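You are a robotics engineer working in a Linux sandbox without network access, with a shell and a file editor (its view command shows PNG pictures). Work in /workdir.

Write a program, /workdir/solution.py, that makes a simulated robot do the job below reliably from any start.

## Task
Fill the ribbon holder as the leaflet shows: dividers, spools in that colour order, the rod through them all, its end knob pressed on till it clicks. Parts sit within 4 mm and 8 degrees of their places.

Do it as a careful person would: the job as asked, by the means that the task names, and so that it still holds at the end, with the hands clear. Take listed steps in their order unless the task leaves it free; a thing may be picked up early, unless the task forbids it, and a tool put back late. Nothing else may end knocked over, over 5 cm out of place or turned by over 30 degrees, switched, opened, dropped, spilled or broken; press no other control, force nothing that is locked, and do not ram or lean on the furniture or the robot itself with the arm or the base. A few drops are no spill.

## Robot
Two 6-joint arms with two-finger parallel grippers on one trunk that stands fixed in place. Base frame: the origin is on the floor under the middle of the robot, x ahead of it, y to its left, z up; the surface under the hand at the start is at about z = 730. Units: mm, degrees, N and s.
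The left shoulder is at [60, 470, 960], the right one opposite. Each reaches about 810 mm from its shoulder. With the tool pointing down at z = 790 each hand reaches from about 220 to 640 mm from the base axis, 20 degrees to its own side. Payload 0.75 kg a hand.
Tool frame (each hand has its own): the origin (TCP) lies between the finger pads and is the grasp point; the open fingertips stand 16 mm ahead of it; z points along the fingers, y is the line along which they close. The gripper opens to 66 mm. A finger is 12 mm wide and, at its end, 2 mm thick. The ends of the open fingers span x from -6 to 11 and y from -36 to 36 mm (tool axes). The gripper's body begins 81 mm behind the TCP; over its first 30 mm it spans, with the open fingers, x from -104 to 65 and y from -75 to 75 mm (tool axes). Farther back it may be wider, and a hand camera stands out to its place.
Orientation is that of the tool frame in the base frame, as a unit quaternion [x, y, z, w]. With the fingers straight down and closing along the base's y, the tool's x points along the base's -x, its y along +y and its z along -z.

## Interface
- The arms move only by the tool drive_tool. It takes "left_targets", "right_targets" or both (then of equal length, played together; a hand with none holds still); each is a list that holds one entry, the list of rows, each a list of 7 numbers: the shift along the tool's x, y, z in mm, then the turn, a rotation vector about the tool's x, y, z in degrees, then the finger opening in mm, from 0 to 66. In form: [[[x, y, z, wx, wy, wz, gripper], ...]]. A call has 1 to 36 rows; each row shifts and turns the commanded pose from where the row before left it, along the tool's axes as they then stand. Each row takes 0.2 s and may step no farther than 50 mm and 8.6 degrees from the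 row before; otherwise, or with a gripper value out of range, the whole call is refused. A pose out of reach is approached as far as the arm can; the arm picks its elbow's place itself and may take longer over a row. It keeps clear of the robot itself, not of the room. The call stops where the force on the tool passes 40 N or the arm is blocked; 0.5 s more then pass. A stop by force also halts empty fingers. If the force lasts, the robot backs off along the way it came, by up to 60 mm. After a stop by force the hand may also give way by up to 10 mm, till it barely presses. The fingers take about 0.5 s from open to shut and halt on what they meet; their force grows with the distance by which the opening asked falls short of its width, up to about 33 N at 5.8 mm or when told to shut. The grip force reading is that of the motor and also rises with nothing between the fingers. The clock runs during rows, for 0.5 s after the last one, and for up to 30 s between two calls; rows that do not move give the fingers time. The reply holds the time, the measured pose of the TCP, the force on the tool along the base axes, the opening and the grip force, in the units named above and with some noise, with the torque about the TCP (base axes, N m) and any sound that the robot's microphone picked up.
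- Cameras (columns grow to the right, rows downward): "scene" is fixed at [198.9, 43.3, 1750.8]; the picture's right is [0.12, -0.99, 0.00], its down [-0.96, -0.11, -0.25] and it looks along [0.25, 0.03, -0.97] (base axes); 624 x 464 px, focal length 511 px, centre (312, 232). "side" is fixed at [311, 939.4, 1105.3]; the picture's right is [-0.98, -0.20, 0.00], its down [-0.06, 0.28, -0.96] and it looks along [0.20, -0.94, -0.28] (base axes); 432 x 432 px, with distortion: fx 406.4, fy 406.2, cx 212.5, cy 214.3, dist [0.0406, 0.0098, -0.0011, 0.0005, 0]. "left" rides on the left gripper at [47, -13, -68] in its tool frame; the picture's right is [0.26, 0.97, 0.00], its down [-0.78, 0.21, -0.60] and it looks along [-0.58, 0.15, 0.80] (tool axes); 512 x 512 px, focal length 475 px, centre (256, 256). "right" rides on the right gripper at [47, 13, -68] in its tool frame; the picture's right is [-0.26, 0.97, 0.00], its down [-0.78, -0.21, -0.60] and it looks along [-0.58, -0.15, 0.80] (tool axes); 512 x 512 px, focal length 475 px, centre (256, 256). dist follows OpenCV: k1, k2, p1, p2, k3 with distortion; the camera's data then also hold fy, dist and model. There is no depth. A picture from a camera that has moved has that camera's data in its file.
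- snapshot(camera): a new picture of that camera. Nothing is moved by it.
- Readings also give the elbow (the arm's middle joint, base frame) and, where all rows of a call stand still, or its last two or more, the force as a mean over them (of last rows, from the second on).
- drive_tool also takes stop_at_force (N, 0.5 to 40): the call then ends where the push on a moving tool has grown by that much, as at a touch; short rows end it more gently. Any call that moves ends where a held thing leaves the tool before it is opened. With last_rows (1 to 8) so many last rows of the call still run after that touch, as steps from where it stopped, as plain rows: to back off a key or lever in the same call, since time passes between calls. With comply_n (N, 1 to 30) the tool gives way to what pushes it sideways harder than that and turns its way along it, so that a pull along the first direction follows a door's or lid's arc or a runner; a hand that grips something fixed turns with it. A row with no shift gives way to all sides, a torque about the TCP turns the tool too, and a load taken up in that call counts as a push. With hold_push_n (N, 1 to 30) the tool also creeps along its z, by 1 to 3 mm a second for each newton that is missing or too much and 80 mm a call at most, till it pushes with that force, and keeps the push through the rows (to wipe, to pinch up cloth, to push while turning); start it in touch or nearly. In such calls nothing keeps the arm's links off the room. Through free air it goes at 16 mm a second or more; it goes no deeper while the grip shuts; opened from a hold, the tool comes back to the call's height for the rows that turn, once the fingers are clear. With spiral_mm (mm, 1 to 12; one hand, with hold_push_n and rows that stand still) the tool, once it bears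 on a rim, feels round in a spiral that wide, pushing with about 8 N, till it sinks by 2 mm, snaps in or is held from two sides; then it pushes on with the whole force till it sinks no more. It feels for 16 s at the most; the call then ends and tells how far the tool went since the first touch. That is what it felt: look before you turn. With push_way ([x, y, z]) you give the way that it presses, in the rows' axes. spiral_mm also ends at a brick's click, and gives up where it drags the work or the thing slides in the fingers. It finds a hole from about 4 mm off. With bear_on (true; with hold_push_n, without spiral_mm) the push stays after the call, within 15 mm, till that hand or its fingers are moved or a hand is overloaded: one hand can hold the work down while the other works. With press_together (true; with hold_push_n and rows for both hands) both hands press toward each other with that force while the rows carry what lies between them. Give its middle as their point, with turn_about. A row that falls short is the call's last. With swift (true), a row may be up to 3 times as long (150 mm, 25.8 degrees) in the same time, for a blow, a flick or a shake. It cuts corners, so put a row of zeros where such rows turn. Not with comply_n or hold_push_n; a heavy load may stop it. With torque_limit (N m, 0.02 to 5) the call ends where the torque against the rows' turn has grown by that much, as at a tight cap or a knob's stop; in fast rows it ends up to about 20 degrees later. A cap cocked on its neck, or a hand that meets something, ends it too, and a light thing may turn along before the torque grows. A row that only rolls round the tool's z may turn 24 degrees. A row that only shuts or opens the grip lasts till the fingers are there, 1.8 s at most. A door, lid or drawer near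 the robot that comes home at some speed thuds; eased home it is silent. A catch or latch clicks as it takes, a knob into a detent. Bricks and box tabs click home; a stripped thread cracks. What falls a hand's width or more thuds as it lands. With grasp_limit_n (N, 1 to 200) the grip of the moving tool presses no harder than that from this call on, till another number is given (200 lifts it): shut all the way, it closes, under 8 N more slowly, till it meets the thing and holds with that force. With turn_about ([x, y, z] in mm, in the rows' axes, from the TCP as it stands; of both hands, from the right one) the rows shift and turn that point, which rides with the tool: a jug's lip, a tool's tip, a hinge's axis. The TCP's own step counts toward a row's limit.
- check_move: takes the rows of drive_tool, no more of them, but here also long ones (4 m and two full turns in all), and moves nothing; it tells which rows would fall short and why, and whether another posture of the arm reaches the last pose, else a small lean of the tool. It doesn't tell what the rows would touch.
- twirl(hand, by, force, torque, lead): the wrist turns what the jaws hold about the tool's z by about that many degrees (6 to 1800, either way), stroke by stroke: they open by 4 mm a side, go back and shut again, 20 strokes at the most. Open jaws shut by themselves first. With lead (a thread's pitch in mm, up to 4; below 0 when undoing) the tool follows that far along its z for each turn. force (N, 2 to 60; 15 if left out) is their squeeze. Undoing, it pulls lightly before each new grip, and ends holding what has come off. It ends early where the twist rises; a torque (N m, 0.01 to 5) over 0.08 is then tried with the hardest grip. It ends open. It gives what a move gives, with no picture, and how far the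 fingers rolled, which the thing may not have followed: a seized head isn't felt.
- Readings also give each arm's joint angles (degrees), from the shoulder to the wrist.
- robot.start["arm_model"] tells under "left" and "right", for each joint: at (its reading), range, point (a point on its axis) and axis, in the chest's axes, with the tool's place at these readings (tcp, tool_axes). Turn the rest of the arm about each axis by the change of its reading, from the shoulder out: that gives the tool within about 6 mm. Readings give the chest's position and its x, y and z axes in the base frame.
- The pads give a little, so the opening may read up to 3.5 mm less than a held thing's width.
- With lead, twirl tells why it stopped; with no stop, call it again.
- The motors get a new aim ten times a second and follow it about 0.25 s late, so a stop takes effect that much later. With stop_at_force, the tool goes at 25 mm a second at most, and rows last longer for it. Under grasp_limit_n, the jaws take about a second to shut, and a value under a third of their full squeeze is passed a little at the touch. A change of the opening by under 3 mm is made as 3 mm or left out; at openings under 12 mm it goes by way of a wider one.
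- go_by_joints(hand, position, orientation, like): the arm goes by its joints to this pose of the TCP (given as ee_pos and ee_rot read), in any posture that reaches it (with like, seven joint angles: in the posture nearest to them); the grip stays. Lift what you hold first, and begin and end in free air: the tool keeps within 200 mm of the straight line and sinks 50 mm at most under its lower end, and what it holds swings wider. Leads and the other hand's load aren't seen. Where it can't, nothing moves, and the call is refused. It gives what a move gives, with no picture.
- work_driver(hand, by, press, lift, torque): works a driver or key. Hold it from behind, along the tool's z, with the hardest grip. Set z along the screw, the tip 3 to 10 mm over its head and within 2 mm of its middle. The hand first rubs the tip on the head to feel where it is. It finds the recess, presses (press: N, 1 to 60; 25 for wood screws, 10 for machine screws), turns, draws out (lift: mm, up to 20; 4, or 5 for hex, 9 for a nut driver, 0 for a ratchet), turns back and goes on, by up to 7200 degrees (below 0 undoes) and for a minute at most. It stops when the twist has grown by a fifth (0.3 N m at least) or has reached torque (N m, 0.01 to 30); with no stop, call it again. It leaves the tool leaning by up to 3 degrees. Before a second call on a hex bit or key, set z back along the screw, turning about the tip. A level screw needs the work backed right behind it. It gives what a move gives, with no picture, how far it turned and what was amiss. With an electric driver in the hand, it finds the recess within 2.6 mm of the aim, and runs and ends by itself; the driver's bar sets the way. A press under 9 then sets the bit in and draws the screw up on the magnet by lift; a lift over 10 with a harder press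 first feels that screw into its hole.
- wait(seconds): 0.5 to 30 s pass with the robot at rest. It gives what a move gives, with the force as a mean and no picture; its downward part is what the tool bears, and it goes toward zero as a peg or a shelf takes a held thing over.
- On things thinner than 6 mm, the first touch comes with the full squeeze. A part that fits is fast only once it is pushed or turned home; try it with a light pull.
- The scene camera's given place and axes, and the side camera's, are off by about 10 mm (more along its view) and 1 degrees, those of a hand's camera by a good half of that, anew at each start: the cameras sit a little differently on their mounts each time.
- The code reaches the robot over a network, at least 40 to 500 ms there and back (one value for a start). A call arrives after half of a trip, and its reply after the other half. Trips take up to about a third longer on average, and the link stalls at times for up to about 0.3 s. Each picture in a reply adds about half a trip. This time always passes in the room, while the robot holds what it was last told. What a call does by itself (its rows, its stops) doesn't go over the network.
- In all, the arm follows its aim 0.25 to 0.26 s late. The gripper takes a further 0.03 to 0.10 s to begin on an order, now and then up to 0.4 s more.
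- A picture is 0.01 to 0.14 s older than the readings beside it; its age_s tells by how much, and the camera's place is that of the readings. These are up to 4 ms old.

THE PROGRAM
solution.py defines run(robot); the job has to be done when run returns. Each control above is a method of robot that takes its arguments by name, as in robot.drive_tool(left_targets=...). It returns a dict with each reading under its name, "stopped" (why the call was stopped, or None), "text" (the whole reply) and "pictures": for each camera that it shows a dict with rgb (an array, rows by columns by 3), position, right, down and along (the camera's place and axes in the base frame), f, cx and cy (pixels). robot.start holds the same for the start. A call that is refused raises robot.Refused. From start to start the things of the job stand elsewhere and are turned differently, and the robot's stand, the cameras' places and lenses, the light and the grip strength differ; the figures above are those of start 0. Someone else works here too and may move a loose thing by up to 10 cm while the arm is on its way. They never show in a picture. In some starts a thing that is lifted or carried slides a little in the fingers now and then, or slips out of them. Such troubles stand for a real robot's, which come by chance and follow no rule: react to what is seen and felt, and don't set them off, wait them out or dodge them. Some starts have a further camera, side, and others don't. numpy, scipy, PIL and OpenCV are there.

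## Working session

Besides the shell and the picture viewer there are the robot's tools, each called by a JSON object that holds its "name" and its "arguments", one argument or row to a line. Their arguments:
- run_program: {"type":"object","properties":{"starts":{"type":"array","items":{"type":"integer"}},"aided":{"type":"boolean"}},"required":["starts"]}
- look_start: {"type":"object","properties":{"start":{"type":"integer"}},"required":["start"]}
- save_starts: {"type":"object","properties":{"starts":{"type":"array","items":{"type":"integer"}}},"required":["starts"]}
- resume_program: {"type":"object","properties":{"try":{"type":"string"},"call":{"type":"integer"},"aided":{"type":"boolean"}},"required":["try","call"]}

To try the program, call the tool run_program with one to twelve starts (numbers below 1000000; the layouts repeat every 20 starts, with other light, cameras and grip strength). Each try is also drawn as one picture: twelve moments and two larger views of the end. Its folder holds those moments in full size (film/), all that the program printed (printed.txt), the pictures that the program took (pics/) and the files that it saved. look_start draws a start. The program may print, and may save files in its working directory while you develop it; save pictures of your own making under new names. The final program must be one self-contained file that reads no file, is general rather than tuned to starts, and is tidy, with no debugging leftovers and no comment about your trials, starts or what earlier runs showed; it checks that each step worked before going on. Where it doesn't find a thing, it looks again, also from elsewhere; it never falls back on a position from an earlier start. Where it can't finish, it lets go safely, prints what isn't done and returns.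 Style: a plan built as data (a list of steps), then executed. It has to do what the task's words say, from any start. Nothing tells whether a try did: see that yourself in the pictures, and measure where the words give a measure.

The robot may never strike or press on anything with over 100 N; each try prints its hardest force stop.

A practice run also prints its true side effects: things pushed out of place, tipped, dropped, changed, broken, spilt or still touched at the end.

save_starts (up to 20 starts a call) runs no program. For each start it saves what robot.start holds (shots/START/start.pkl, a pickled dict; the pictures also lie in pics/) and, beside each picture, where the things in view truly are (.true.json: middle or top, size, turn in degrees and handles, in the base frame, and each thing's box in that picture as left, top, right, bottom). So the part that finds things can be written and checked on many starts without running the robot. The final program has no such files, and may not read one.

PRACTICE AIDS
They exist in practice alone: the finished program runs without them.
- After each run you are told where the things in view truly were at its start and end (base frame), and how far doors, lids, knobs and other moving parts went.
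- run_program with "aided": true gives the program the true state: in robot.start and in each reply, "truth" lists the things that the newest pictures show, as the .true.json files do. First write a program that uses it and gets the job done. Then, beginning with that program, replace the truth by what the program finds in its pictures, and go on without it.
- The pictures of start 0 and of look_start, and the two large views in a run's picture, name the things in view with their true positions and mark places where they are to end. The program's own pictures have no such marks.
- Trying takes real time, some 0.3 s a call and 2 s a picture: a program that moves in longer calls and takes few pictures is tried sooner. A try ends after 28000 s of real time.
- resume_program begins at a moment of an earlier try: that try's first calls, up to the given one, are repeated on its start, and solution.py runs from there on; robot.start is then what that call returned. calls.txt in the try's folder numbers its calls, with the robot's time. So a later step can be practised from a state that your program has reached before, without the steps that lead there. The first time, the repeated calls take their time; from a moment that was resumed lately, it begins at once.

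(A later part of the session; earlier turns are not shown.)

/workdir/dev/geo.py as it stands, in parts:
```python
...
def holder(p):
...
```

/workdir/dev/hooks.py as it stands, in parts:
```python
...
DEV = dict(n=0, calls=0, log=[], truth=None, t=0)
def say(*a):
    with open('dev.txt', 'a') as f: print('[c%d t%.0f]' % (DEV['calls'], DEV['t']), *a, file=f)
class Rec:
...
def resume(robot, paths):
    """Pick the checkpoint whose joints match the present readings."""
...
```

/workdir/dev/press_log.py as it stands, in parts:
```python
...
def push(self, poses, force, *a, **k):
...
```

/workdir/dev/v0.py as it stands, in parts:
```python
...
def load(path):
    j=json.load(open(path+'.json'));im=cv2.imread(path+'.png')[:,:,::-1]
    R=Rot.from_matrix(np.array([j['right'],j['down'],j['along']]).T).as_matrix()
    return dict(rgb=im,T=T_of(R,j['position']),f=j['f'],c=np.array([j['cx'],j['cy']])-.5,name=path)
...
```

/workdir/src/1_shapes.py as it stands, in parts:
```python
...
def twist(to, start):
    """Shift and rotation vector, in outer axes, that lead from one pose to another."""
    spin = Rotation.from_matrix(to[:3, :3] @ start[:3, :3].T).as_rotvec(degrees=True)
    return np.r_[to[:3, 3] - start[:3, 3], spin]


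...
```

```bash
cd /workdir; cat dev/hooks.py dev/full.py dev/knob.py dev/b.sh dev/e15.py dev/v.py dev/press_log.py; sed -n '/def fit_knob/,/def stand_clear/p' src_021/6_job.py; ls runs
```

```text
# ---------------- dev hooks
import pickle, time, os
np.set_printoptions(suppress=True, linewidth=200, precision=1)
DEV = dict(n=0, calls=0, log=[], truth=None, t=0)
def say(*a):
    with open('dev.txt', 'a') as f: print('[c%d t%.0f]' % (DEV['calls'], DEV['t']), *a, file=f)
class Rec:
    def __init__(s, robot): s.r = robot; s.start = DEV['start'] = robot.start; s.Refused = robot.Refused
    def __getattr__(s, name):
        if name.startswith('__') or name == 'r': raise AttributeError(name)
        f = getattr(s.r, name)
        def call(**kw):
            r = f(**kw); DEV['calls'] += 1; DEV['t'] = r.get('clock', DEV['t'])
            if name == 'snapshot': DEV['shot'] = r['pictures'][kw['camera']]
            if r.get('truth'): DEV['truth'] = r['truth']
            extra = [l for l in r['text'].split('\n') if not l.startswith(('left', 'right', 'chest', 'clock', 'stops so far'))]
            if name != 'snapshot' and (extra or r['stopped']): say('  TEXT', r['stopped'], extra)
            return r
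        return call
    def __getstate__(s): return {}
def overlay(fits, label):
    p = fits[-1].picture; keep = p.camera
    im = (255 * (p.rgb[:, :, ::-1] / 255) ** .75).astype(np.uint8).copy()
    for fit in fits:
        p.camera = fit.camera
        if len(fit.points) >= 8:
            px = p.project(fit.points); off, w = p.find_edges(px, fit.normals, 3)
            for q, a, o in zip(px, w, off):
                cv2.circle(im, tuple((q * 16).astype(int)), 14, (255, 0, 0) if a < .2 else (0, 255, 0) if abs(o) < 1 else (0, 0, 255), -1, cv2.LINE_AA, 4)
    p.camera = keep
    if im.shape[0] == im.shape[1]: im = im[::-1, ::-1].copy()
    cv2.putText(im, label, (3, 18), 0, .65, (0, 255, 255), 2)
    cv2.imwrite('v%03d.jpg' % DEV['calls'], im, [1, 88])
_fit_init = Fit.__init__
FITS = []
def _fit(self, *a, **k): _fit_init(self, *a, **k); FITS.append(self)
Fit.__init__ = _fit
_look = Bench.look
def look(self, arm, *a, **k):
    FITS.clear(); T0 = arm.tool; h0 = arm.hold; e0 = arm.errors.copy()
    try: return _look(self, arm, *a, **k)
    finally:
        if FITS:
            f = FITS[-1]; f = ([x for x in FITS if x.things[1:] and x.things[1].seen == self.holder.seen and x.things[1].support == self.holder.support] or [f])[-1]; held = [x for x in FITS[:-1] if len(x.things) == 1]; held = [x for x in held if x.things[0].pose is arm.hold] or held[:1]
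            say('  look', arm.side[0], 'n%d sup%.2f' % (len(f.points), f.support), 'dtool', twist(arm.tool, T0),
                ' '.join('%s:%d/%.2f' % (t.name.replace('divider ', 'd').replace(' spool', ''), t.seen, t.support) for t in f.things if t.seen > 10),
                ('HELD %d/%.2f %s' % (held[0].things[0].seen, held[0].things[0].support, twist(arm.hold, h0))) if held and arm.held else '')
            overlay(held + [f], '%d %s' % (DEV['calls'], arm.side))
            if DEV.get('keep'): pickle.dump(dict(shot=DEV['shot'], side=arm.side, mount=arm.mount, gap=arm.gap, fits=[dict(camera=x.camera, things=[(t.name, t.pose, t.seen, t.support) for t in x.things]) for x in held + [f]]), open('k%03d.pkl' % DEV['calls'], 'wb'))
Bench.look = look
def P(pose): return twist(pose, np.eye(4))
def things_of(b): return [b.holder] + b.parts
def checkpoint(bench, name):
    say('CHECKPOINT', name)
    th = things_of(bench)
    arms = [{k: (th.index(v) if k == 'held' and v is not None else v) for k, v in a.__dict__.items() if k not in ('robot', 'chain')} for a in bench.arms]
    plain = lambda d: {k: v for k, v in d.items() if isinstance(v, (np.ndarray, int, float, str, tuple, bool, type(None))) and not (isinstance(v, tuple) and v and isinstance(v[0], Arm))}
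    pickle.dump(dict(start=DEV['start'], arms=arms, things=[plain(t.__dict__) for t in th], bench=plain(bench.__dict__), calls=DEV['calls']), open('cp_%s.pkl' % name, 'wb'))
def restore(robot, path):
    d = pickle.load(open(path, 'rb')); robot.start = DEV['start'] = d['start']; DEV['calls'] = d['calls']
    bench = Job(robot); th = things_of(bench)
    for a, x in zip(bench.arms, d['arms']):
        a.__dict__.update(x); a.held = None if x['held'] is None else th[x['held']]
    for t, x in zip(th, d['things']): t.__dict__.update(x)
    bench.__dict__.update(d['bench']); bench.holder.pose[2, 3] = MAT_TOP
    return bench

def resume(robot, paths):
    """Pick the checkpoint whose joints match the present readings."""
    now = robot.start
    for path in paths:
        d = pickle.load(open('/workdir/runs/' + path, 'rb'))
        if all(abs(np.array(a['reply'][a['side'] + '_ee_pos']) - now[a['side'] + '_ee_pos']).max() < 3 for a in d['arms']):
            job = restore(robot, '/workdir/runs/' + path); DEV['t'] = now['clock']; say('RESUMED', path)
            for arm in job.arms: arm.take(now)
            return job
    raise SystemExit('no checkpoint')

_drive = Arm.drive
def drive(self, commands, **o):
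    r = _drive(self, commands, **o)
    with open('joints.txt', 'a') as f: print(DEV['calls'], int(self.side == 'left'), *np.r_[self.command, self.joints, self.force, self.reply[self.side + '_torque'], self.chain.forward(self.joints)[1].ravel()].round(4), file=f)
    return r
Arm.drive = drive

_follow = Arm.follow
def follow(self, path, free=True):
    q0 = self.joints
    try: return _follow(self, path, free)
    finally:
        if path is not None:
            ways = np.zeros(6)
            for a, b in zip(path, path[1:]): ways = np.clip(ways + (b - a) / 0.08, -1, 1)
            with open('moves.txt', 'a') as f: print(DEV['calls'], int(self.side == 'left'), int(free), int(bool(self.held)), len(path), *np.r_[q0, path[-1], ways, self.command, self.joints, self.chain.forward(self.joints)[1].ravel()].round(4), file=f)
Arm.follow = follow

import traceback
_run = run
def run(robot):
    try: _run(Rec(robot))
    except Exception: say(traceback.format_exc()); print('CRASH', traceback.format_exc()[-300:])

import traceback
PLAN[1:10] = []; ATTEMPTS = 2
_run = run
def run(robot):
    DEV['keep'] = 1
    try: _run(Rec(robot))
    except Exception: say(traceback.format_exc()); print('CRASH', traceback.format_exc()[-300:])
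#!/bin/bash
# b.sh experiment.py : dev build
cd /workdir; cat src/[1-9]_*.py dev/hooks.py "$@" > solution.py; python3 -m py_compile solution.py; date

def run(robot):
    robot = Rec(robot)
    job = resume(robot, ['025_start14/cp_both.pkl']); left, right = job.arms; seat = job.end_seat(right)
    job.back_off(left); job.take_head()
    left.move((job.rod_along(-1), 3), free=False)
    out = job.creep(right, seat, lambda: inv(right.hold), (0, 0), (26, 23, 20, 17, 14.5, KNOB_LIP + 1)); left.take(right.reply)
    checkpoint(job, 'gripped')
    say('clicked', job.press())
    job.release(left, 36); job.release(right, 36)
    job.knob.pose, job.knob.rides_on = job.holder.pose @ seat, 'holder'; job.knob.doubt = np.r_[1, 2, 1, 1, 0, 1]; DEV['keep'] = 1
    job.view(right, job.knob.pose[:3, 3], 130); say('gap', job.knob_gap())
import sys,glob,cv2,numpy as np,re
# v.py run cols scale [first last | list]
sys.path.insert(0,'/workdir/dev');from dbg import sheet
fs=sorted(glob.glob('/workdir/runs/'+sys.argv[1]+'/v*.jpg'),key=lambda f:int(re.findall(r'v(\d+)',f)[-1]));n=[int(re.findall(r'v(\d+)',f)[-1]) for f in fs]
sel=[]
for a in sys.argv[4:] or ['0-9999']:
    lo,hi=(a.split('-')*2)[:2];sel+=[f for f,k in zip(fs,n) if int(lo)<=k<=int(hi)]
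sheet([cv2.imread(f) for f in sel],int(sys.argv[2]),sc=float(sys.argv[3]))

_push = Job.push
def push(self, poses, force, *a, **k):
    if not hasattr(self, 'q0'): self.q0 = [arm.joints for arm in self.arms]
    heard = _push(self, poses, force, *a, **k)
    for arm, q0, way in zip(self.arms, self.q0, (-1, 1)):
        J = arm.chain.forward(arm.joints)[1]
        read = -(np.degrees(arm.force @ J[:3]) / 1000 + np.array(arm.reply[arm.side + '_torque']) @ J[3:])
        want = np.degrees(way * force @ arm.forward(arm.joints)[1][:3]) / 1000
        with np.printoptions(precision=2): say('    J', arm.side[0], '%.0f' % norm(force), 'dq', arm.joints - q0, 'c-q', arm.command - arm.joints - arm.lead(arm.joints, 0), 'read', read, 'want', want, arm.gap)
    return heard
Job.push = push
    def fit_knob(self):
        left, right, knob, seat = self.left, self.right, self.knob, self.knob_seat()
        self.fetch(knob, self.holder.pose @ seat, [right])
        right.travel(shift(z=25) @ self.knob_along(seat, 50))
        self.watch(right)
        right.move((self.knob_along(seat, 30), 8))
        self.take_head()
        checkpoint(self, 'both')  #dev
        try:
            self.start_knob(seat)
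            checkpoint(self, 'touch')  #dev
            self.press()
        except Trouble:
            if right.held:
                right.move((self.knob_along(seat, 30), 3), free=False)
            raise
        finally:
            if left.held:
                self.release(left, left.width + 14)
        self.release(right, right.width + 14)
        knob.pose, knob.rides_on = self.holder.pose @ seat, self.holder.name
        self.look(right, knob, (1, 2, 1, 1, 0, 1))
        say('SEATED knob', P(inv(self.holder.pose @ seat) @ knob.pose), knob.seen, knob.support, 'holder', P(self.holder.pose))  #dev

    def start_knob(self, seat):
        """Slip the knob over the rod's tip, while the left hand keeps the rod home."""
        left, right = self.arms

        def span():
            return (left.tool - right.tool)[:3, 3] @ self.holder.pose[:3, 1]

        for aim in spiral(3, 12):
            left.move((self.rod_along(-1), 3), free=False)
            for out in (21, 16):
                self.watch(right)
                right.move((self.knob_along(seat, out, aim), 3), free=False)
            self.watch(right)
            out = self.offset(right, seat)[2] - span()
            say('  before', self.offset(right, seat), 'rod', self.offset(left, HEAD_SEAT))  #dev
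            right.move((self.knob_along(seat, 2, aim), 2), free=False)
            left.take(right.reply)
            say('  KNOB', np.array(aim), 'out %.1f' % (out + span()), self.offset(right, seat), 'rod', self.offset(left, HEAD_SEAT), right.force)  #dev
            if out + span() < 8:
                return
        raise Trouble("the knob does not go onto the rod")

    def press(self):
        """Press the hands toward each other along the rod, ever harder, till the knob clicks."""
        axis = self.holder.pose[:3, 1]
        anchors = aims = [arm.tool for arm in self.arms]
        for force in range(9, 37, 3):
            heard = self.push(aims, force * axis)
            clicked = "snap" in heard or "click" in heard
            drifts = [twist(arm.tool, anchor) for arm, anchor in zip(self.arms, anchors)]
            say('  PRESS', force, heard, *drifts, 'closed %.1f' % ((drifts[1] - drifts[0])[:3] @ axis), self.left.force, self.right.force)  #dev
            if clicked:
                break
            aims = [nudge(aim, -0.8 * (drift - np.r_[axis * (drift[:3] @ axis), 0, 0, 0]))
                    for aim, drift in zip(aims, drifts)]
        self.push([shift(*axis * (drift[:3] @ axis)) @ anchor for anchor, drift in zip(anchors, drifts)], axis)
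        say('  eased', *[twist(arm.tool, anchor) for arm, anchor in zip(self.arms, anchors)])  #dev
        if not clicked:
            raise Trouble("the knob did not click")

    def push(self, poses, force):
        """Let the right hand press with this force and the left against it; returns what was heard."""
        rows = {}
        for arm, pose, way in zip(self.arms, poses, (-1, 1)):
            commands = np.linspace(arm.command, arm.pressing(pose, way * force), 5)[1:]
            rows[arm.side + "_targets"] = [arm.rows(commands)]
        reply = self.robot.drive_tool(**rows)
        for arm in self.arms:
            arm.take(reply)
            if reply["stopped"]:
                arm.settle()
        return str(reply.get("heard", ""))

    def stand_clear(self):
002_start4
003_start0
004_start7
005_start0
005_start7
006_start0
006_start1
006_start10
006_start11
006_start12
006_start13
006_start17
006_start3
006_start4
006_start5
006_start6
006_start8
007_start0
007_start12
008_start0
008_start2
008_start7
009_start0
009_start12
010_start0
011_start0
012_start0
012_start12
013_start0
013_start12
013_start23
013_start30
014_start0
014_start12
014_start24
014_start26
015_start0
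015_start10
015_start3
015_start4
016_start3
017_start3
018_start3
019_start3
020_start0
020_start1
020_start10
020_start12
020_start14
020_start16
020_start5
020_start6
021_start0
021_start10
021_start12
021_start5
022_start10
023_start10
023_start12
023_start14
023_start6
024_start14
025_start12
025_start14
025_start6
026_start14
```

```bash
cd /workdir; ls runs/026*; cat runs/026*/calls.txt | tail -40 | cut -c1-260; cat runs/026*/printed.txt | tail -40 | cut -c1-260
```

```text
calls.txt
cp_gripped.pkl
dev.txt
film
film.png
joints.txt
k156.pkl
moves.txt
pics
printed.txt
solution.py
v111.jpg
v113.jpg
v117.jpg
v120.jpg
v123.jpg
v156.jpg
117 197.7 s snapshot
118 199.4 s drive_tool
119 201.0 s drive_tool
120 201.3 s snapshot
121 202.9 s drive_tool
122 204.3 s drive_tool
123 204.6 s snapshot
124 206.1 s drive_tool
125 207.9 s drive_tool
126 209.4 s drive_tool
127 209.7 s snapshot
128 210.1 s snapshot
129 211.8 s drive_tool
130 213.4 s drive_tool
131 215.0 s drive_tool
132 215.3 s snapshot
133 215.7 s snapshot
134 217.4 s drive_tool
135 219.0 s drive_tool
136 220.6 s drive_tool
137 222.6 s drive_tool
138 224.4 s drive_tool
139 226.1 s drive_tool
140 227.7 s drive_tool
141 229.3 s drive_tool
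142 230.8 s drive_tool
143 232.4 s drive_tool
144 233.6 s drive_tool
145 235.2 s drive_tool
146 237.2 s drive_tool
147 238.4 s drive_tool
148 239.6 s drive_tool
149 241.4 s drive_tool
150 247.0 s drive_tool
151 248.6 s drive_tool
152 249.6 s go_by_joints
153 257.7 s drive_tool
154 259.0 s drive_tool
155 262.0 s drive_tool
156 262.3 s snapshot
```

```bash
cd /workdir; cat runs/026*/dev.txt | grep -v "  look" | cut -c1-330 | tail -50
```

```text
[c113 t194]   miss [ 0.6 -0.2 -0.  -0.2 -0.1 -0.3]
[c115 t196]   gap 20.4 25.3 [-1.   0.7  0.  -0.1 -0.3  0.3]
[c118 t199]   creep 26.0 [0 0] [ 2.4 -1.8 25.5] trim [0. 0.] [ 7.6  2.  -6. ]
[c119 t201]   creep 23.0 [0 0] [-0.7  1.  22.8] trim [ 1.7 -1.3] [ 1.8 -0.5  3. ]
[c121 t203]   creep 20.0 [0 0] [-2.1  0.9 20.1] trim [ 1.1 -0.5] [ 6.5  2.3 -5.6]
[c122 t204]   creep 17.0 [0 0] [-0.2 -0.3 17.6] trim [-0.3  0.1] [-1.  -1.5 -3.5]
[c124 t206]   creep 14.5 [0 0] [ 0.3 -0.7 14.1] trim [-0.5 -0.2] [-6.  -3.4  3.8]
[c125 t208]   creep 5.2 [0 0] [0.3 0.2 6.2] trim [-0.2 -0.7] [-3.8 -3.1  2.1]
[c125 t208] CHECKPOINT gripped
[c126 t209]     J l 6 dq [ 0.05 -0.02 -0.06 -0.26 -0.13  0.06] c-q [ 1.58 -0.28 -0.26  0.85 -0.02 -0.06] read [ 1.93 -1.85 -1.34  0.6   0.07 -0.02] want [ 2.29 -0.61 -1.3   0.68 -0.25  0.  ] 20.2
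[c126 t209]     J r 6 dq [ 0.06  0.   -0.07 -0.06 -0.19  0.15] c-q [ 1.58 -0.27 -0.19  0.38  0.45 -0.15] read [ 2.32 -1.31 -0.93  0.27  0.69 -0.05] want [ 2.29 -0.55 -1.07  0.37  0.42  0.  ] 20.7
[c126 t209]   PRESS 6  [ 0.6 -0.2  0.3  0.1 -0.3 -0.1] [ 0.4  0.3 -0.1 -0.1 -0.  -0.1] closed 0.5 [ 1.2  3.8 -3.2] [ 1.5 -4.5 -2.1]
[c129 t212]     J l 10 dq [-0.01 -0.05 -0.04 -0.16 -0.19 -0.08] c-q [ 2.79 -0.47 -0.56  0.88 -0.2   0.14] read [ 3.21 -2.34 -2.37  0.98 -0.29 -0.08] want [ 3.83 -1.01 -2.16  1.12 -0.41  0.  ] 20.2
[c129 t212]     J r 10 dq [ 0.01 -0.05 -0.04  0.18 -0.13 -0.17] c-q [ 2.77 -0.4  -0.48  0.31  0.38  0.32] read [ 3.72 -2.47 -2.81  0.91  0.84 -0.05] want [ 3.82 -0.9  -1.78  0.62  0.71  0.  ] 20.7
[c129 t212]   PRESS 10  [ 0.5  0.2  0.3 -0.1 -0.1  0. ] [ 0.5  0.   0.8  0.2 -0.2 -0. ] closed -0.2 [ 0.8  7.5 -3. ] [ -0.9 -10.5  -2.6]
[c130 t213]     J l 14 dq [ 0.03 -0.12  0.05 -0.17 -0.26  0.11] c-q [ 3.88 -0.59 -0.85  1.19 -0.18  0.07] read [ 5.03 -3.27 -3.32  1.58 -0.14 -0.04] want [ 5.35 -1.41 -3.03  1.57 -0.58  0.  ] 20.6
[c130 t213]     J r 14 dq [ 0.04 -0.11  0.    0.23 -0.31 -0.07] c-q [ 3.88 -0.47 -0.74  0.21  0.67  0.59] read [ 4.8  -2.46 -3.34  1.17  1.05  0.01] want [ 5.36 -1.27 -2.49  0.86  1.    0.  ] 20.7
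[c130 t213]   PRESS 14  [ 0.2  0.1  0.5 -0.1 -0.   0.2] [ 0.8  0.   0.9  0.1 -0.2 -0.2] closed -0.1 [ 1.4 11.5 -4.5] [ -1.5 -13.8  -1.9]
[c131 t215]     J l 19 dq [ 0.12 -0.13 -0.03 -0.37 -0.21  0.04] c-q [ 5.18 -0.73 -1.14  1.77 -0.21  0.11] read [ 6.57 -3.49 -4.41  2.03 -0.71 -0.03] want [ 7.26 -1.92 -4.11  2.13 -0.8   0.  ] 20.6
[c131 t215]     J r 19 dq [ 0.05 -0.13 -0.04 -0.32 -0.33  0.84] c-q [ 5.26 -0.54 -1.02  0.65  1.01  0.05] read [ 6.5  -3.38 -3.83  1.26  1.52 -0.07] want [ 7.26 -1.72 -3.39  1.19  1.34  0.  ] 20.7
[c131 t215]   PRESS 19  [ 0.  -0.4  0.8 -0.  -0.2 -0.1] [ 0.2 -0.4  0.4 -0.2  0.3 -0.3] closed 0.0 [ 1.  16.3 -3.4] [  0.1 -16.6  -3.6]
[c134 t217]     J l 24 dq [ 0.21 -0.21 -0.1  -0.17  0.04 -0.11] c-q [ 6.44 -0.73 -1.46  2.09 -0.44  0.37] read [ 7.51 -3.66 -5.68  2.79 -1.1   0.18] want [ 9.15 -2.41 -5.19  2.7  -1.01  0.  ] 20.6
[c134 t217]     J r 24 dq [ 0.12 -0.13 -0.22 -0.4   0.21  0.57] c-q [ 6.52 -0.62 -1.08  1.1   0.87 -0.22] read [ 7.2  -3.25 -5.16  1.76  1.45 -0.08] want [ 9.14 -2.16 -4.27  1.52  1.64  0.  ] 20.9
[c134 t217]   PRESS 24  [-0.9 -1.6  2.  -0.2 -0.1 -0.3] [-1.   1.2  2.1  0.2  0.2  0.4] closed 2.8 [-1.1 21.  -2.5] [ -3.4 -21.5  -1.5]
[c135 t219]     J l 3 dq [ 0.14 -0.19 -0.22 -0.29 -0.05  0.09] c-q [ 0.73  0.02  0.01  0.33 -0.16 -0.03] read [ 1.37 -1.34 -0.08  0.32  0.47 -0.05] want [ 1.15 -0.3  -0.65  0.34 -0.13  0.  ] 20.6
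[c135 t219]     J r 3 dq [ 0.22 -0.2  -0.29 -0.33 -0.16  0.05] c-q [0.66 0.06 0.09 0.44 0.1  0.11] read [ 0.89  0.35  0.29  0.04 -0.01  0.1 ] want [ 1.15 -0.27 -0.53  0.19  0.21  0.  ] 20.6
[c136 t221]     J l 28 dq [ 0.2  -0.21 -0.23 -0.3  -0.01  0.  ] c-q [ 7.54 -0.89 -1.59  2.6  -0.44  0.29] read [ 9.12 -5.05 -7.78  3.11 -1.76 -0.01] want [10.7  -2.8  -6.05  3.15 -1.19  0.  ] 20.6
[c136 t221]     J r 28 dq [ 0.25 -0.18 -0.34 -0.25  0.22  0.37] c-q [ 7.48 -0.7  -1.16  1.08  1.06  0.01] read [ 9.06 -3.82 -6.12  2.1   1.85 -0.08] want [10.67 -2.51 -4.98  1.77  1.91  0.  ] 20.7
[c136 t221]   PRESS 28  [ 0.  -1.8  2.5 -0.2 -0.2 -0.3] [-0.9  2.7  3.4  0.4 -0.1  0.5] closed 4.5 [-3.1 26.7 -3.6] [ -3.6 -26.4  -1.7]
[c137 t223]   TEXT None ['heard: pop']
[c137 t223]     J l 3 dq [-7.03 -0.04  0.58 -2.92 -0.    0.41] c-q [ 7.9  -0.14 -0.81  2.97 -0.21 -0.35] read [ 0.5   2.53  1.37 -0.3   0.32 -0.1 ] want [ 1.26 -0.26 -0.54  0.35 -0.07  0.  ] 20.6
[c137 t223]     J r 3 dq [-5.63 -0.01  0.5  -0.06 -0.73  1.62] c-q [ 6.51 -0.13 -0.71  0.18  0.67 -1.47] read [-1.17  3.58  1.62 -0.74 -0.64 -0.36] want [ 1.25 -0.23 -0.45  0.16  0.26 -0.  ] 20.6
[c138 t224]     J l 32 dq [-0.83 -0.03  0.58 -0.46 -0.13 -0.29] c-q [ 9.66 -1.24 -2.66  3.13 -0.37  0.61] read [ 3.24 -1.99 -2.27  1.17 -0.39  0.03] want [12.3  -3.23 -6.83  3.63 -1.26  0.  ] 20.6
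[c138 t224]     J r 32 dq [-0.74 -0.11  0.2  -0.5   0.31  0.27] c-q [ 9.56 -0.9  -1.91  1.47  1.18  0.14] read [ 1.66 -0.65 -2.89  1.06 -0.15  0.02] want [12.3  -2.85 -5.58  2.01  2.27  0.  ] 20.6
[c138 t224]   PRESS 32  [ 2.3  8.7 -3.3  0.5  0.3  0.4] [ 2.3 -5.9 -0.1 -0.   0.3 -0.2] closed -14.6 [ 0.8  7.9 -2. ] [-6.  -9.9  2.2]
[c139 t226]     J l 3 dq [-6.36  0.03  0.74 -3.12  0.45  0.11] c-q [ 7.23 -0.22 -0.97  3.17 -0.66 -0.05] read [-0.55  1.65  0.22 -0.34 -0.38 -0.07] want [ 1.24 -0.27 -0.56  0.35 -0.08  0.  ] 20.6
[c139 t226]     J r 3 dq [-5.52 -0.07  0.37 -0.56 -0.67  1.3 ] c-q [ 6.39 -0.07 -0.58  0.67  0.61 -1.15] read [-0.54  3.23  1.77 -0.68 -0.44 -0.28] want [ 1.25 -0.23 -0.45  0.16  0.26 -0.  ] 20.6
[c140 t228]     J l 36 dq [-0.09  0.04  0.43 -0.13 -0.14 -0.03] c-q [10.02 -1.46 -2.76  3.17 -0.41  0.39] read [ 3.32 -1.99 -2.19  1.07 -0.28  0.02] want [13.7  -3.69 -7.81  4.06 -1.47  0.  ] 20.6
[c140 t228]     J r 36 dq [ 0.27 -0.09 -0.34 -0.8   0.53  0.71] c-q [ 9.63 -1.05 -1.58  1.9   1.16 -0.27] read [ 2.49 -1.53 -3.59  1.27  0.09 -0.  ] want [13.64 -3.25 -6.43  2.33  2.4   0.  ] 20.6
[c140 t228]   PRESS 36  [-1.8  2.7 -2.9  0.3  0.5  0.1] [-3.   2.5  2.3  0.2  0.2  0.9] closed -0.2 [ 1.   7.9 -2.3] [ -5.8 -12.1   0.8]
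[c141 t229]     J l 3 dq [-6.68  0.19  0.63 -2.58  0.3  -0.56] c-q [ 7.56 -0.38 -0.86  2.63 -0.51  0.62] read [-0.1   2.28  1.16 -0.31  0.12 -0.04] want [ 1.25 -0.26 -0.55  0.35 -0.07  0.  ] 20.6
[c141 t229]     J r 3 dq [-5.53 -0.1   0.26 -1.16 -0.71  1.69] c-q [ 6.41 -0.04 -0.47  1.27  0.66 -1.54] read [-0.79  3.14  2.5  -0.71 -0.11 -0.17] want [ 1.25 -0.23 -0.45  0.17  0.26 -0.  ] 20.6
[c142 t231]     J l 40 dq [ 0.13  0.22  0.29 -0.12 -0.18  0.5 ] c-q [10.88 -1.8  -2.87  3.53 -0.42 -0.11] read [ 4.86 -3.05 -4.04  1.65 -0.59 -0.1 ] want [15.18 -4.14 -8.73  4.51 -1.67  0.  ] 20.6
[c142 t231]     J r 40 dq [ 0.5  -0.15  0.41 -0.4   0.29  0.32] c-q [10.48 -1.13 -2.54  1.65  1.61  0.16] read [ 3.06 -2.86 -3.59  1.32  0.84  0.01] want [14.99 -3.7  -7.25  2.59  2.71  0.  ] 20.6
[c142 t231]   PRESS 40  [-2.8  0.9 -3.8  0.3  0.7  0.4] [-7.   1.9 -0.6 -0.1  0.5  0.9] closed 0.9 [-1.1 13.3 -3. ] [ -3.1 -11.   -2.5]
[c143 t232]     J l 1 dq [-7.    0.22  0.59 -3.04  0.11  0.08] c-q [ 7.33 -0.3  -0.72  2.89 -0.27 -0.02] read [ 0.21  2.52  1.79 -0.24  0.28  0.04] want [ 0.42 -0.09 -0.18  0.12 -0.02  0.  ] 20.6
[c143 t232]     J r 1 dq [-5.65 -0.09  0.56 -0.45 -0.71  1.23] c-q [ 5.98  0.04 -0.69  0.45  0.56 -1.08] read [-1.17  3.4   2.16 -0.75 -0.51 -0.23] want [ 0.42 -0.08 -0.15  0.05  0.09 -0.  ] 20.6
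[c143 t232]   eased [37.9 57.4 -8.2  2.3 -0.2  5.2] [ 34.6 -43.1  -4.1  -0.8   1.1  -6.3]
[c143 t232] clicked False
[c156 t262] gap 0.0
```

```bash
cd /workdir; cat > solution.py <<'EOF'
def run(robot):
    print('start', robot.start.get('heard'), robot.start['text'][-200:])
    for c in ('left', 'right'):
        r = robot.snapshot(camera=c)
        print('snap', [k for k in r], r['text'][:400])
    r = robot.wait(seconds=0.5)
    print('wait', r.get('heard'), r['left_ee_pos'], r['right_ee_pos'])
EOF
grep -n "snapshot" runs/025_start14/calls.txt | tail -12; grep -v "  look" runs/025_start14/dev.txt | grep -v "  J " | tail -32 | cut -c1-250
```

```text
172:172 279.6 s snapshot
175:175 283.0 s snapshot
179:179 294.3 s snapshot
181:181 296.9 s snapshot
184:184 299.8 s snapshot
187:187 303.6 s snapshot
190:190 306.9 s snapshot
193:193 310.4 s snapshot
194:194 310.9 s snapshot
198:198 316.0 s snapshot
199:199 316.4 s snapshot
218:218 343.3 s snapshot
[c149 t232]   eased [ 2.  -1.3  2.9 -0.2 -0.6 -0.1] [ 5.6  1.1  6.2  0.5 -0.7 -0.5]
[c154 t239] SEATED knob 4.130803900594913 46 0.7113805 holder [ 4.  -3.3  0.8  0.   0.   2.7]
[c154 t239] TROUBLE press the knob on till it clicks the knob did not click home
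[c161 t259] find_holder [ 1.9 -3.9  0.8  0.   0.   3.9] 0.8196737
[c166 t273]   end rod [-0.5 -0.1  1.9]
[c170 t278]   creep 32.9 [0 0] [ 0.4 -0.2 33. ] trim [0. 0.] [-5.8  3.1  3.6]
[c171 t279]   creep 29.9 [0 0] [-0.2 -0.  30. ] trim [ 0.2 -0.2] [-5.5  4.4  3.3]
[c173 t281]   creep 26.9 [0 0] [ 0.6  0.5 26.7] trim [ 0.1 -0.2] [-4.3  3.7  4.2]
[c174 t283]   creep 23.9 [0 0] [-0.  -0.9 24.1] trim [0.5 0.1] [-3.9  1.8  3. ]
[c176 t285]   creep 19.0 [0 0] [-0.3  0.4 19.8] trim [ 0.5 -0.5] [-4.8  4.   3.9]
[c176 t285] CHECKPOINT started
[c181 t297]   end knob [-0.6  0.1  4.7]
[c185 t302]   creep 35.7 [0 0] [-0.5  0.4 35.9] trim [0. 0.] [-5.8 -3.5  3.1]
[c186 t303]   creep 32.7 [0 0] [-0.6 -0.6 33.4] trim [-0.3  0.3] [-5.7 -2.9  3.2]
[c188 t305]   creep 29.7 [0 0] [ 0.4  0.9 30.2] trim [-0.8 -0.1] [-1.5 -0.5 -3.3]
[c189 t307]   creep 26.7 [0 0] [ 0.1  0.3 27.4] trim [-0.5  0.5] [-5.4 -3.4  2. ]
[c191 t309]   creep 22.7 [0 0] [ 0.6 -0.  22.8] trim [-0.4  0.7] [-5.7 -3.8  3.5]
[c192 t310]   PRESS 6  [ 1.4 -1.8 -1.2  0.  -0.2 -0.1] [-0.6  1.   0.  -0.1  0.1 -0.1] closed 2.9 [ 3.7  2.5 -4.1] [ 1.2 -3.2 -2.4]
[c195 t313]   PRESS 10  [ 0.5 -0.1  0.3  0.  -0.4  0. ] [ 0.9  0.5  1.2  0.2 -0.1 -0.3] closed 0.6 [-0.9  9.7 -1.9] [ 5.4 -7.3 -3.2]
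[c196 t314]   PRESS 14  [-0.9 -0.3  0.1  0.1  0.2 -0.1] [ 0.7  0.4  1.3  0.2 -0.2 -0.2] closed 0.6 [-2.5 12.9 -3.8] [ -0.9 -11.8  -1.9]
[c197 t316]   PRESS 19  [-1.3 -1.2  1.3 -0.1 -0.2 -0.5] [ 0.6  0.   1.4 -0.1  0.4 -0.3] closed 1.1 [-2.  18.2 -2.3] [ -2.2 -18.6  -0.6]
[c200 t318]   PRESS 24  [ 0.3 -1.3  2.  -0.2 -0.3 -0.2] [ 1.2 -0.8  1.2 -0.3 -0.   0.2] closed 0.4 [-4.5 25.3 -1.2] [  1.5 -23.5  -2. ]
[c202 t322]   TEXT stopped in row 4 (right hand): the arm was blocked (hand on something outside); the commanded pose is now the measured one ['stopped in row 4 (right hand): the arm was blocked (hand on something outside); the commanded pose is now 
[c204 t324]   PRESS 28  [-0.  -1.4  2.3 -0.2 -0.3 -0.3] [ 2.3 -1.8  1.6 -0.  -0.5  0.2] closed -0.5 [-1.9  0.1 -2. ] [ 0.8  0.  -1.1]
[c206 t327]   TEXT stopped in row 4 (right hand): the arm was blocked (hand on something outside); the commanded pose is now the measured one ['stopped in row 4 (right hand): the arm was blocked (hand on something outside); the commanded pose is now 
[c208 t329]   PRESS 32  [-0.4 -1.8  3.1 -0.4  0.1 -0.4] [ 4.5 -2.2  3.7  0.2 -0.3  0. ] closed -0.7 [ 0.5 -0.7 -2.5] [-2.6 -0.1 -1.2]
[c210 t332]   TEXT stopped in row 4 (right hand): the arm was blocked (hand on something outside); the commanded pose is now the measured one ['stopped in row 4 (right hand): the arm was blocked (hand on something outside); the commanded pose is now 
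[c212 t334]   PRESS 36  [-0.6 -3.   4.  -0.4  0.1 -0.4] [ 8.5 -1.   7.2  0.8 -0.7 -0.5] closed 1.6 [-0.4  0.1 -1.4] [-1.  -0.2 -0.9]
[c213 t336]   eased [ 0.3 -3.3  4.2 -0.5 -0.5 -0.6] [ 7.  -1.9  5.   0.4 -0.6 -0.5]
[c218 t343] SEATED knob 2.355322617125722 46 0.8043478 holder [ 4.6 -6.4  0.8  0.   0.   7.3]
[c218 t343] TROUBLE press the knob on till it clicks the knob did not click home
[c224 t363] CHECKPOINT stand_clear
```

{"name": "resume_program", "arguments": {
  "try": "026_start14",
  "call": 131,
  "aided": true
}}

```text
start 14: the program ran to its end; ended at 217 s after 3 calls; force stops 0; side effects: ribbon rod is still touched; ribbon knob is still touched; picture: runs/027_start14/film.png
truly, at the start (base frame, mm): ribbon spool middle [330.0, -125.0, 765.0], turned 0.0 degrees; ribbon spool middle [330.0, -281.0, 765.0], turned 0.0 degrees; ribbon spool middle [330.0, -229.0, 765.0], turned 0.0 degrees; ribbon spool middle [330.0, -73.0, 765.0], turned 0.0 degrees; ribbon spool middle [330.0, -177.0, 765.0], turned 0.0 degrees; divider middle [480.0, -168.0, 759.0], turned -90.0 degrees; divider middle [480.0, -208.0, 759.0], turned -90.0 degrees; divider middle [480.0, -248.0, 759.0], turned -90.0 degrees; divider middle [480.0, -288.0, 759.0], turned -90.0 degrees; spool rod middle [310.0, 224.0, 757.0], turned -179.0 degrees; end knob middle [320.0, 21.0, 748.0], turned 38.0 degrees; ribbon holder middle [440.0, 22.0, 767.0], turned -90.0 degrees; ribbon work board middle [400.0, 22.0, 744.0], turned -90.0 degrees; ribbon holder leaflet middle [741.0, 42.0, 863.0], turned -97.0 degrees
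truly, at the end (base frame, mm): ribbon spool middle [330.0, -125.0, 766.0], turned 0.0 degrees; ribbon spool middle [330.0, -281.0, 766.0], turned 0.0 degrees; ribbon spool middle [330.0, -229.0, 766.0], turned 0.0 degrees; ribbon spool middle [330.0, -73.0, 766.0], turned 0.0 degrees; ribbon spool middle [330.0, -177.0, 766.0], turned 0.0 degrees; divider middle [480.0, -168.0, 759.0], turned -90.0 degrees; divider middle [480.0, -208.0, 759.0], turned -90.0 degrees; divider middle [480.0, -248.0, 759.0], turned -90.0 degrees; divider middle [480.0, -288.0, 759.0], turned -90.0 degrees; spool rod middle [443.0, 21.0, 778.0], turned 95.0 degrees; end knob middle [442.0, -68.0, 776.0], turned 179.0 degrees; ribbon holder middle [443.0, 18.0, 769.0], turned -90.0 degrees; ribbon work board middle [400.0, 22.0, 744.0], turned -90.0 degrees; ribbon holder leaflet middle [741.0, 42.0, 863.0], turned -97.0 degrees; leaf pane middle [502.0, 496.0, 739.0], turned 144.0 degrees; leaf pane middle [396.0, 508.0, 739.0], turned 0.0 degrees
start None about the tool's z of: [100.0, -250.0]
right joints allow a turn about the tool's z of: [300.0, -50.0]
chest position: [0.1, 0.0, 960.1]
chest axes: [[1.0, 0.0, 0.0], [0.0, 1.0, 0.0], [0.0, 0.0, 1.0]]
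snap ['stopped', 'text', 'taken', 'truth', 'pictures'] taken
snap ['stopped', 'text', 'taken', 'truth', 'pictures'] taken
wait None [443.8, 104.5, 788.6] [448.7, -78.3, 786.4]
```

```bash
cd /workdir; grep -h "heard" runs/02[0-6]*/dev.txt | cut -c1-120 | head -40; python3 - <<'EOF'
import json,glob
f=sorted(glob.glob('/workdir/shots/*/pics/*scene*.true.json'))[0]
for t in json.load(open(f))[:30] if isinstance(json.load(open(f)),list) else [json.load(open(f))]:
    print(str(t)[:400])
EOF
```

```text
[c433 t665]   TEXT stopped in row 4 (left hand): the arm was blocked (hand on something outside); the commanded pose is 
[c327 t546]   TEXT None ['heard: snap']
[c576 t938]   TEXT stopped in row 4 (right hand): the arm was blocked; the commanded pose is now the measured one ['hear
[c408 t693]   TEXT stopped in row 4 (left hand): the arm was blocked (hand on something outside); the commanded pose is 
[c177 t282]   TEXT stopped in row 4 (left hand): the arm was blocked (hand on something outside); the commanded pose is 
[c138 t192]   TEXT stopped in row 4 (right hand): the arm was blocked (hand on something outside); the commanded pose is
[c137 t223]   TEXT None ['heard: pop']
{'time_s': 0.0, 'things': [{'name': 'ribbon spool', 'centre': [380.0, -25.0, 765.0], 'size': [53.0, 53.0, 18.0], 'yaw': 0.0, 'tilt': 90, 'foot_top_z': [739.0, 792.0], 'box': [360, 256, 373, 285]}, {'name': 'ribbon spool', 'centre': [380.0, -181.0, 765.0], 'size': [53.0, 53.0, 18.0], 'yaw': 0.0, 'tilt': 90, 'foot_top_z': [739.0, 792.0], 'box': [440, 265, 457, 295]}, {'name': 'ribbon spool', 'centre
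```

```bash
cd /workdir; cat > dev/e16.py <<'EOF'

def truth_say(tag, robot):
    robot.snapshot(camera='side') if 'side' in DEV['start']['pictures'] else robot.snapshot(camera='right')
    t = DEV['truth']
    t = t['things'] if isinstance(t, dict) else t
    say('TRUTH', tag, [(x['name'][:9], x['centre']) for x in t if x['name'] in ('spool rod', 'end knob', 'ribbon holder')], [x for x in t if x['name'] == 'end knob'] if tag == 0 else '')
def run(robot):
    robot = Rec(robot)
    job = resume(robot, ['026_start14/cp_gripped.pkl']); left, right = job.arms
    axis = job.holder.pose[:3, 1]; anchors = [a.tool for a in job.arms]
    truth_say(0, robot)
    for force in (2, 4, 6, 10, 14, 19, 22, 24, 25.5):
        heard = job.push(anchors, force * axis)
        d = np.array([twist(arm.tool, anchor) for arm, anchor in zip(job.arms, anchors)])
        say('PRESS', force, heard, *d, 'closed %.1f' % ((d[1] - d[0])[:3] @ axis), left.force, right.force)
        truth_say(force, robot)
    job.push(anchors, 1 * axis); truth_say('eased', robot)
    for force in (-2, -4, -6, -8, -11, -14):
        heard = job.push(anchors, force * axis)
        d = np.array([twist(arm.tool, anchor) for arm, anchor in zip(job.arms, anchors)])
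        say('PULL', force, heard, *d, 'closed %.1f' % ((d[1] - d[0])[:3] @ axis), left.force, right.force)
        truth_say(force, robot)
        if heard: break
EOF
dev/b.sh dev/e16.py
```

```text
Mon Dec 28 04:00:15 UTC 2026
```

{"name": "resume_program", "arguments": {
  "try": "026_start14",
  "call": 125,
  "aided": true
}}

```text
start 14: the program ran to its end; ended at 240 s after 33 calls; force stops 0; side effects: ribbon rod is still touched; ribbon knob is still touched; picture: runs/028_start14/film.png
truly, at the start (base frame, mm): ribbon spool middle [330.0, -125.0, 765.0], turned 0.0 degrees; ribbon spool middle [330.0, -281.0, 765.0], turned 0.0 degrees; ribbon spool middle [330.0, -229.0, 765.0], turned 0.0 degrees; ribbon spool middle [330.0, -73.0, 765.0], turned 0.0 degrees; ribbon spool middle [330.0, -177.0, 765.0], turned 0.0 degrees; divider middle [480.0, -168.0, 759.0], turned -90.0 degrees; divider middle [480.0, -208.0, 759.0], turned -90.0 degrees; divider middle [480.0, -248.0, 759.0], turned -90.0 degrees; divider middle [480.0, -288.0, 759.0], turned -90.0 degrees; spool rod middle [310.0, 224.0, 757.0], turned -179.0 degrees; end knob middle [320.0, 21.0, 748.0], turned 38.0 degrees; ribbon holder middle [440.0, 22.0, 767.0], turned -90.0 degrees; ribbon work board middle [400.0, 22.0, 744.0], turned -90.0 degrees; ribbon holder leaflet middle [741.0, 42.0, 863.0], turned -97.0 degrees
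truly, at the end (base frame, mm): ribbon spool middle [330.0, -125.0, 766.0], turned 0.0 degrees; ribbon spool middle [330.0, -281.0, 766.0], turned 0.0 degrees; ribbon spool middle [330.0, -229.0, 766.0], turned 0.0 degrees; ribbon spool middle [330.0, -73.0, 766.0], turned 0.0 degrees; ribbon spool middle [330.0, -177.0, 766.0], turned 0.0 degrees; spool rod middle [440.0, 20.0, 779.0], turned 148.0 degrees; end knob middle [440.0, -69.0, 777.0], turned -180.0 degrees; ribbon holder middle [439.0, 17.0, 769.0], turned -90.0 degrees; ribbon work board middle [400.0, 22.0, 744.0], turned -90.0 degrees; ribbon holder leaflet middle [741.0, 42.0, 863.0], turned -97.0 degrees; leaf pane middle [502.0, 496.0, 739.0], turned 144.0 degrees; leaf pane middle [396.0, 508.0, 739.0], turned 0.0 degrees
```

```bash
cd /workdir; cat runs/028*/dev.txt | cut -c1-330; cat runs/028*/printed.txt | tail
```

```text
[c125 t208] RESUMED 026_start14/cp_gripped.pkl
[c126 t208] TRUTH 0 [('spool rod', [442.0, 22.0, 777.0]), ('end knob', [442.0, -69.0, 775.0]), ('ribbon ho', [442.0, 19.0, 768.0])] [{'name': 'end knob', 'centre': [442.0, -69.0, 775.0], 'size': [22.0, 22.0, 18.0], 'yaw': 180.0, 'tilt': 90, 'foot_top_z': [762.0, 788.0]}]
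[c127 t210] PRESS 2  [ 0.2 -0.5  0.2 -0.  -0.2  0. ] [ 0.1  0.1 -0.1 -0.1  0.1  0. ] closed 0.6 [ 1.5  0.9 -2.6] [ 0.1 -2.2 -1.4]
[c128 t210] TRUTH 2 [('spool rod', [442.0, 22.0, 777.0]), ('end knob', [442.0, -69.0, 775.0]), ('ribbon ho', [442.0, 19.0, 768.0])] 
[c129 t212] PRESS 4  [ 0.5 -0.3  0.6 -0.2 -0.2  0. ] [ 0.5  0.2  0.7  0.1 -0.1 -0.1] closed 0.5 [ 5.3 -0.6 -2.1] [-0.6 -4.3 -1.8]
[c130 t212] TRUTH 4 [('spool rod', [443.0, 22.0, 777.0]), ('end knob', [442.0, -69.0, 776.0]), ('ribbon ho', [443.0, 19.0, 768.0])] 
[c131 t214] PRESS 6  [ 0.3 -0.3  0.7 -0.1 -0.   0.2] [ 0.6  0.2  0.6 -0.   0.  -0.1] closed 0.5 [ 0.5  3.9 -2.5] [-3.3 -6.5 -0.7]
[c132 t214] TRUTH 6 [('spool rod', [443.0, 22.0, 777.0]), ('end knob', [442.0, -69.0, 776.0]), ('ribbon ho', [442.0, 19.0, 768.0])] 
[c133 t216] PRESS 10  [ 0.5 -0.1  0.8 -0.1 -0.2  0.2] [ 1.   0.4  1.2 -0.  -0.1 -0.1] closed 0.5 [ 1.2  8.3 -2.1] [-0.6 -8.4 -2.5]
[c134 t216] TRUTH 10 [('spool rod', [443.0, 22.0, 778.0]), ('end knob', [443.0, -69.0, 777.0]), ('ribbon ho', [443.0, 19.0, 768.0])] 
[c135 t218] PRESS 14  [ 0.8 -0.2  1.4 -0.2 -0.3 -0. ] [ 1.1  0.5  1.6  0.1 -0.3 -0.1] closed 0.7 [ 1.1 12.2 -4. ] [  1.2 -11.4  -4. ]
[c136 t218] TRUTH 14 [('spool rod', [443.0, 22.0, 778.0]), ('end knob', [443.0, -68.0, 777.0]), ('ribbon ho', [443.0, 19.0, 769.0])] 
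[c137 t220]   TEXT None ['heard: snap']
[c137 t220] PRESS 19 snap [ 0.9 -1.   2.  -0.4 -0.3 -0.2] [ 1.1  0.7  2.   0.2 -0.3 -0.1] closed 1.8 [ 2.7 15.2 -2.9] [ -3.4 -17.7  -2.7]
[c138 t220] TRUTH 19 [('spool rod', [443.0, 21.0, 779.0]), ('end knob', [443.0, -68.0, 777.0]), ('ribbon ho', [443.0, 18.0, 769.0])] 
[c139 t222] PRESS 22  [ 1.7 -1.1  2.5 -0.4 -0.4 -0.2] [ 1.1  0.8  2.6  0.2 -0.3 -0.1] closed 2.0 [ 2.8 17.9 -3.1] [  0.9 -19.2  -3.2]
[c140 t222] TRUTH 22 [('spool rod', [443.0, 21.0, 779.0]), ('end knob', [443.0, -68.0, 778.0]), ('ribbon ho', [443.0, 18.0, 770.0])] 
[c141 t224] PRESS 24  [ 2.3 -1.6  3.2 -0.5 -0.7  0.1] [ 1.4  1.4  3.3  0.4 -0.1 -0.1] closed 3.0 [ 4.2 18.7 -4.1] [  0.5 -19.4  -4.3]
[c142 t224] TRUTH 24 [('spool rod', [444.0, 21.0, 780.0]), ('end knob', [443.0, -69.0, 779.0]), ('ribbon ho', [444.0, 18.0, 771.0])] 
[c143 t226] PRESS 25.5  [ 1.2 -2.8  3.6 -0.6 -0.6 -0.3] [ 1.8  1.7  4.2  0.6 -0.4 -0.1] closed 4.6 [ 3.1 19.7 -3.3] [  6.6 -18.5  -5.2]
[c144 t226] TRUTH 25.5 [('spool rod', [444.0, 20.0, 781.0]), ('end knob', [444.0, -69.0, 780.0]), ('ribbon ho', [443.0, 17.0, 771.0])] 
[c146 t228] TRUTH eased [('spool rod', [443.0, 20.0, 780.0]), ('end knob', [443.0, -69.0, 779.0]), ('ribbon ho', [442.0, 17.0, 771.0])] 
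[c147 t230] PULL -2  [-0.7 -2.5  3.2 -0.4 -0.3 -0. ] [ 0.2  3.2  3.6  0.3 -0.3  0.1] closed 5.7 [ 2.6 -4.4 -0.5] [-0.4  2.7 -1.5]
[c148 t230] TRUTH -2 [('spool rod', [442.0, 21.0, 780.0]), ('end knob', [442.0, -69.0, 779.0]), ('ribbon ho', [441.0, 17.0, 771.0])] 
[c149 t232] PULL -4  [-1.1 -2.4  2.9 -0.3 -0.2 -0.1] [-0.1  3.3  3.5  0.3 -0.4  0.2] closed 5.7 [ 1.8 -5.1 -0.3] [ 2.   4.9 -0.6]
[c150 t232] TRUTH -4 [('spool rod', [441.0, 21.0, 780.0]), ('end knob', [442.0, -69.0, 779.0]), ('ribbon ho', [441.0, 17.0, 770.0])] 
[c151 t234] PULL -6  [-1.5 -2.3  2.8 -0.3 -0.2 -0.1] [-0.4  3.3  3.4  0.3 -0.3  0. ] closed 5.6 [-1.1 -6.2 -0.8] [ 3.3  9.6 -1.7]
[c152 t234] TRUTH -6 [('spool rod', [441.0, 21.0, 779.0]), ('end knob', [441.0, -69.0, 778.0]), ('ribbon ho', [440.0, 17.0, 770.0])] 
[c153 t236] PULL -8  [-1.9 -2.2  2.7 -0.3 -0.  -0.1] [-0.8  3.3  3.4  0.2 -0.3  0.2] closed 5.5 [-1.9 -6.7 -0.5] [2.3 8.8 0.1]
[c154 t236] TRUTH -8 [('spool rod', [441.0, 21.0, 779.0]), ('end knob', [441.0, -69.0, 778.0]), ('ribbon ho', [440.0, 17.0, 770.0])] 
[c155 t238] PULL -11  [-2.4 -2.3  2.5 -0.2  0.1 -0.2] [-1.4  3.2  2.8  0.1 -0.2  0.2] closed 5.5 [  0.2 -11.9  -0.5] [-2.1 12.3  0.5]
[c156 t238] TRUTH -11 [('spool rod', [440.0, 20.0, 779.0]), ('end knob', [440.0, -69.0, 778.0]), ('ribbon ho', [440.0, 17.0, 770.0])] 
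[c157 t240] PULL -14  [-2.6 -2.4  2.2 -0.2  0.1 -0.2] [-1.6  3.1  2.5  0.  -0.2  0.2] closed 5.5 [  0.7 -15.5   0.4] [ 0.5 14.4  1.3]
[c158 t240] TRUTH -14 [('spool rod', [440.0, 20.0, 779.0]), ('end knob', [440.0, -69.0, 777.0]), ('ribbon ho', [439.0, 17.0, 769.0])] 
```

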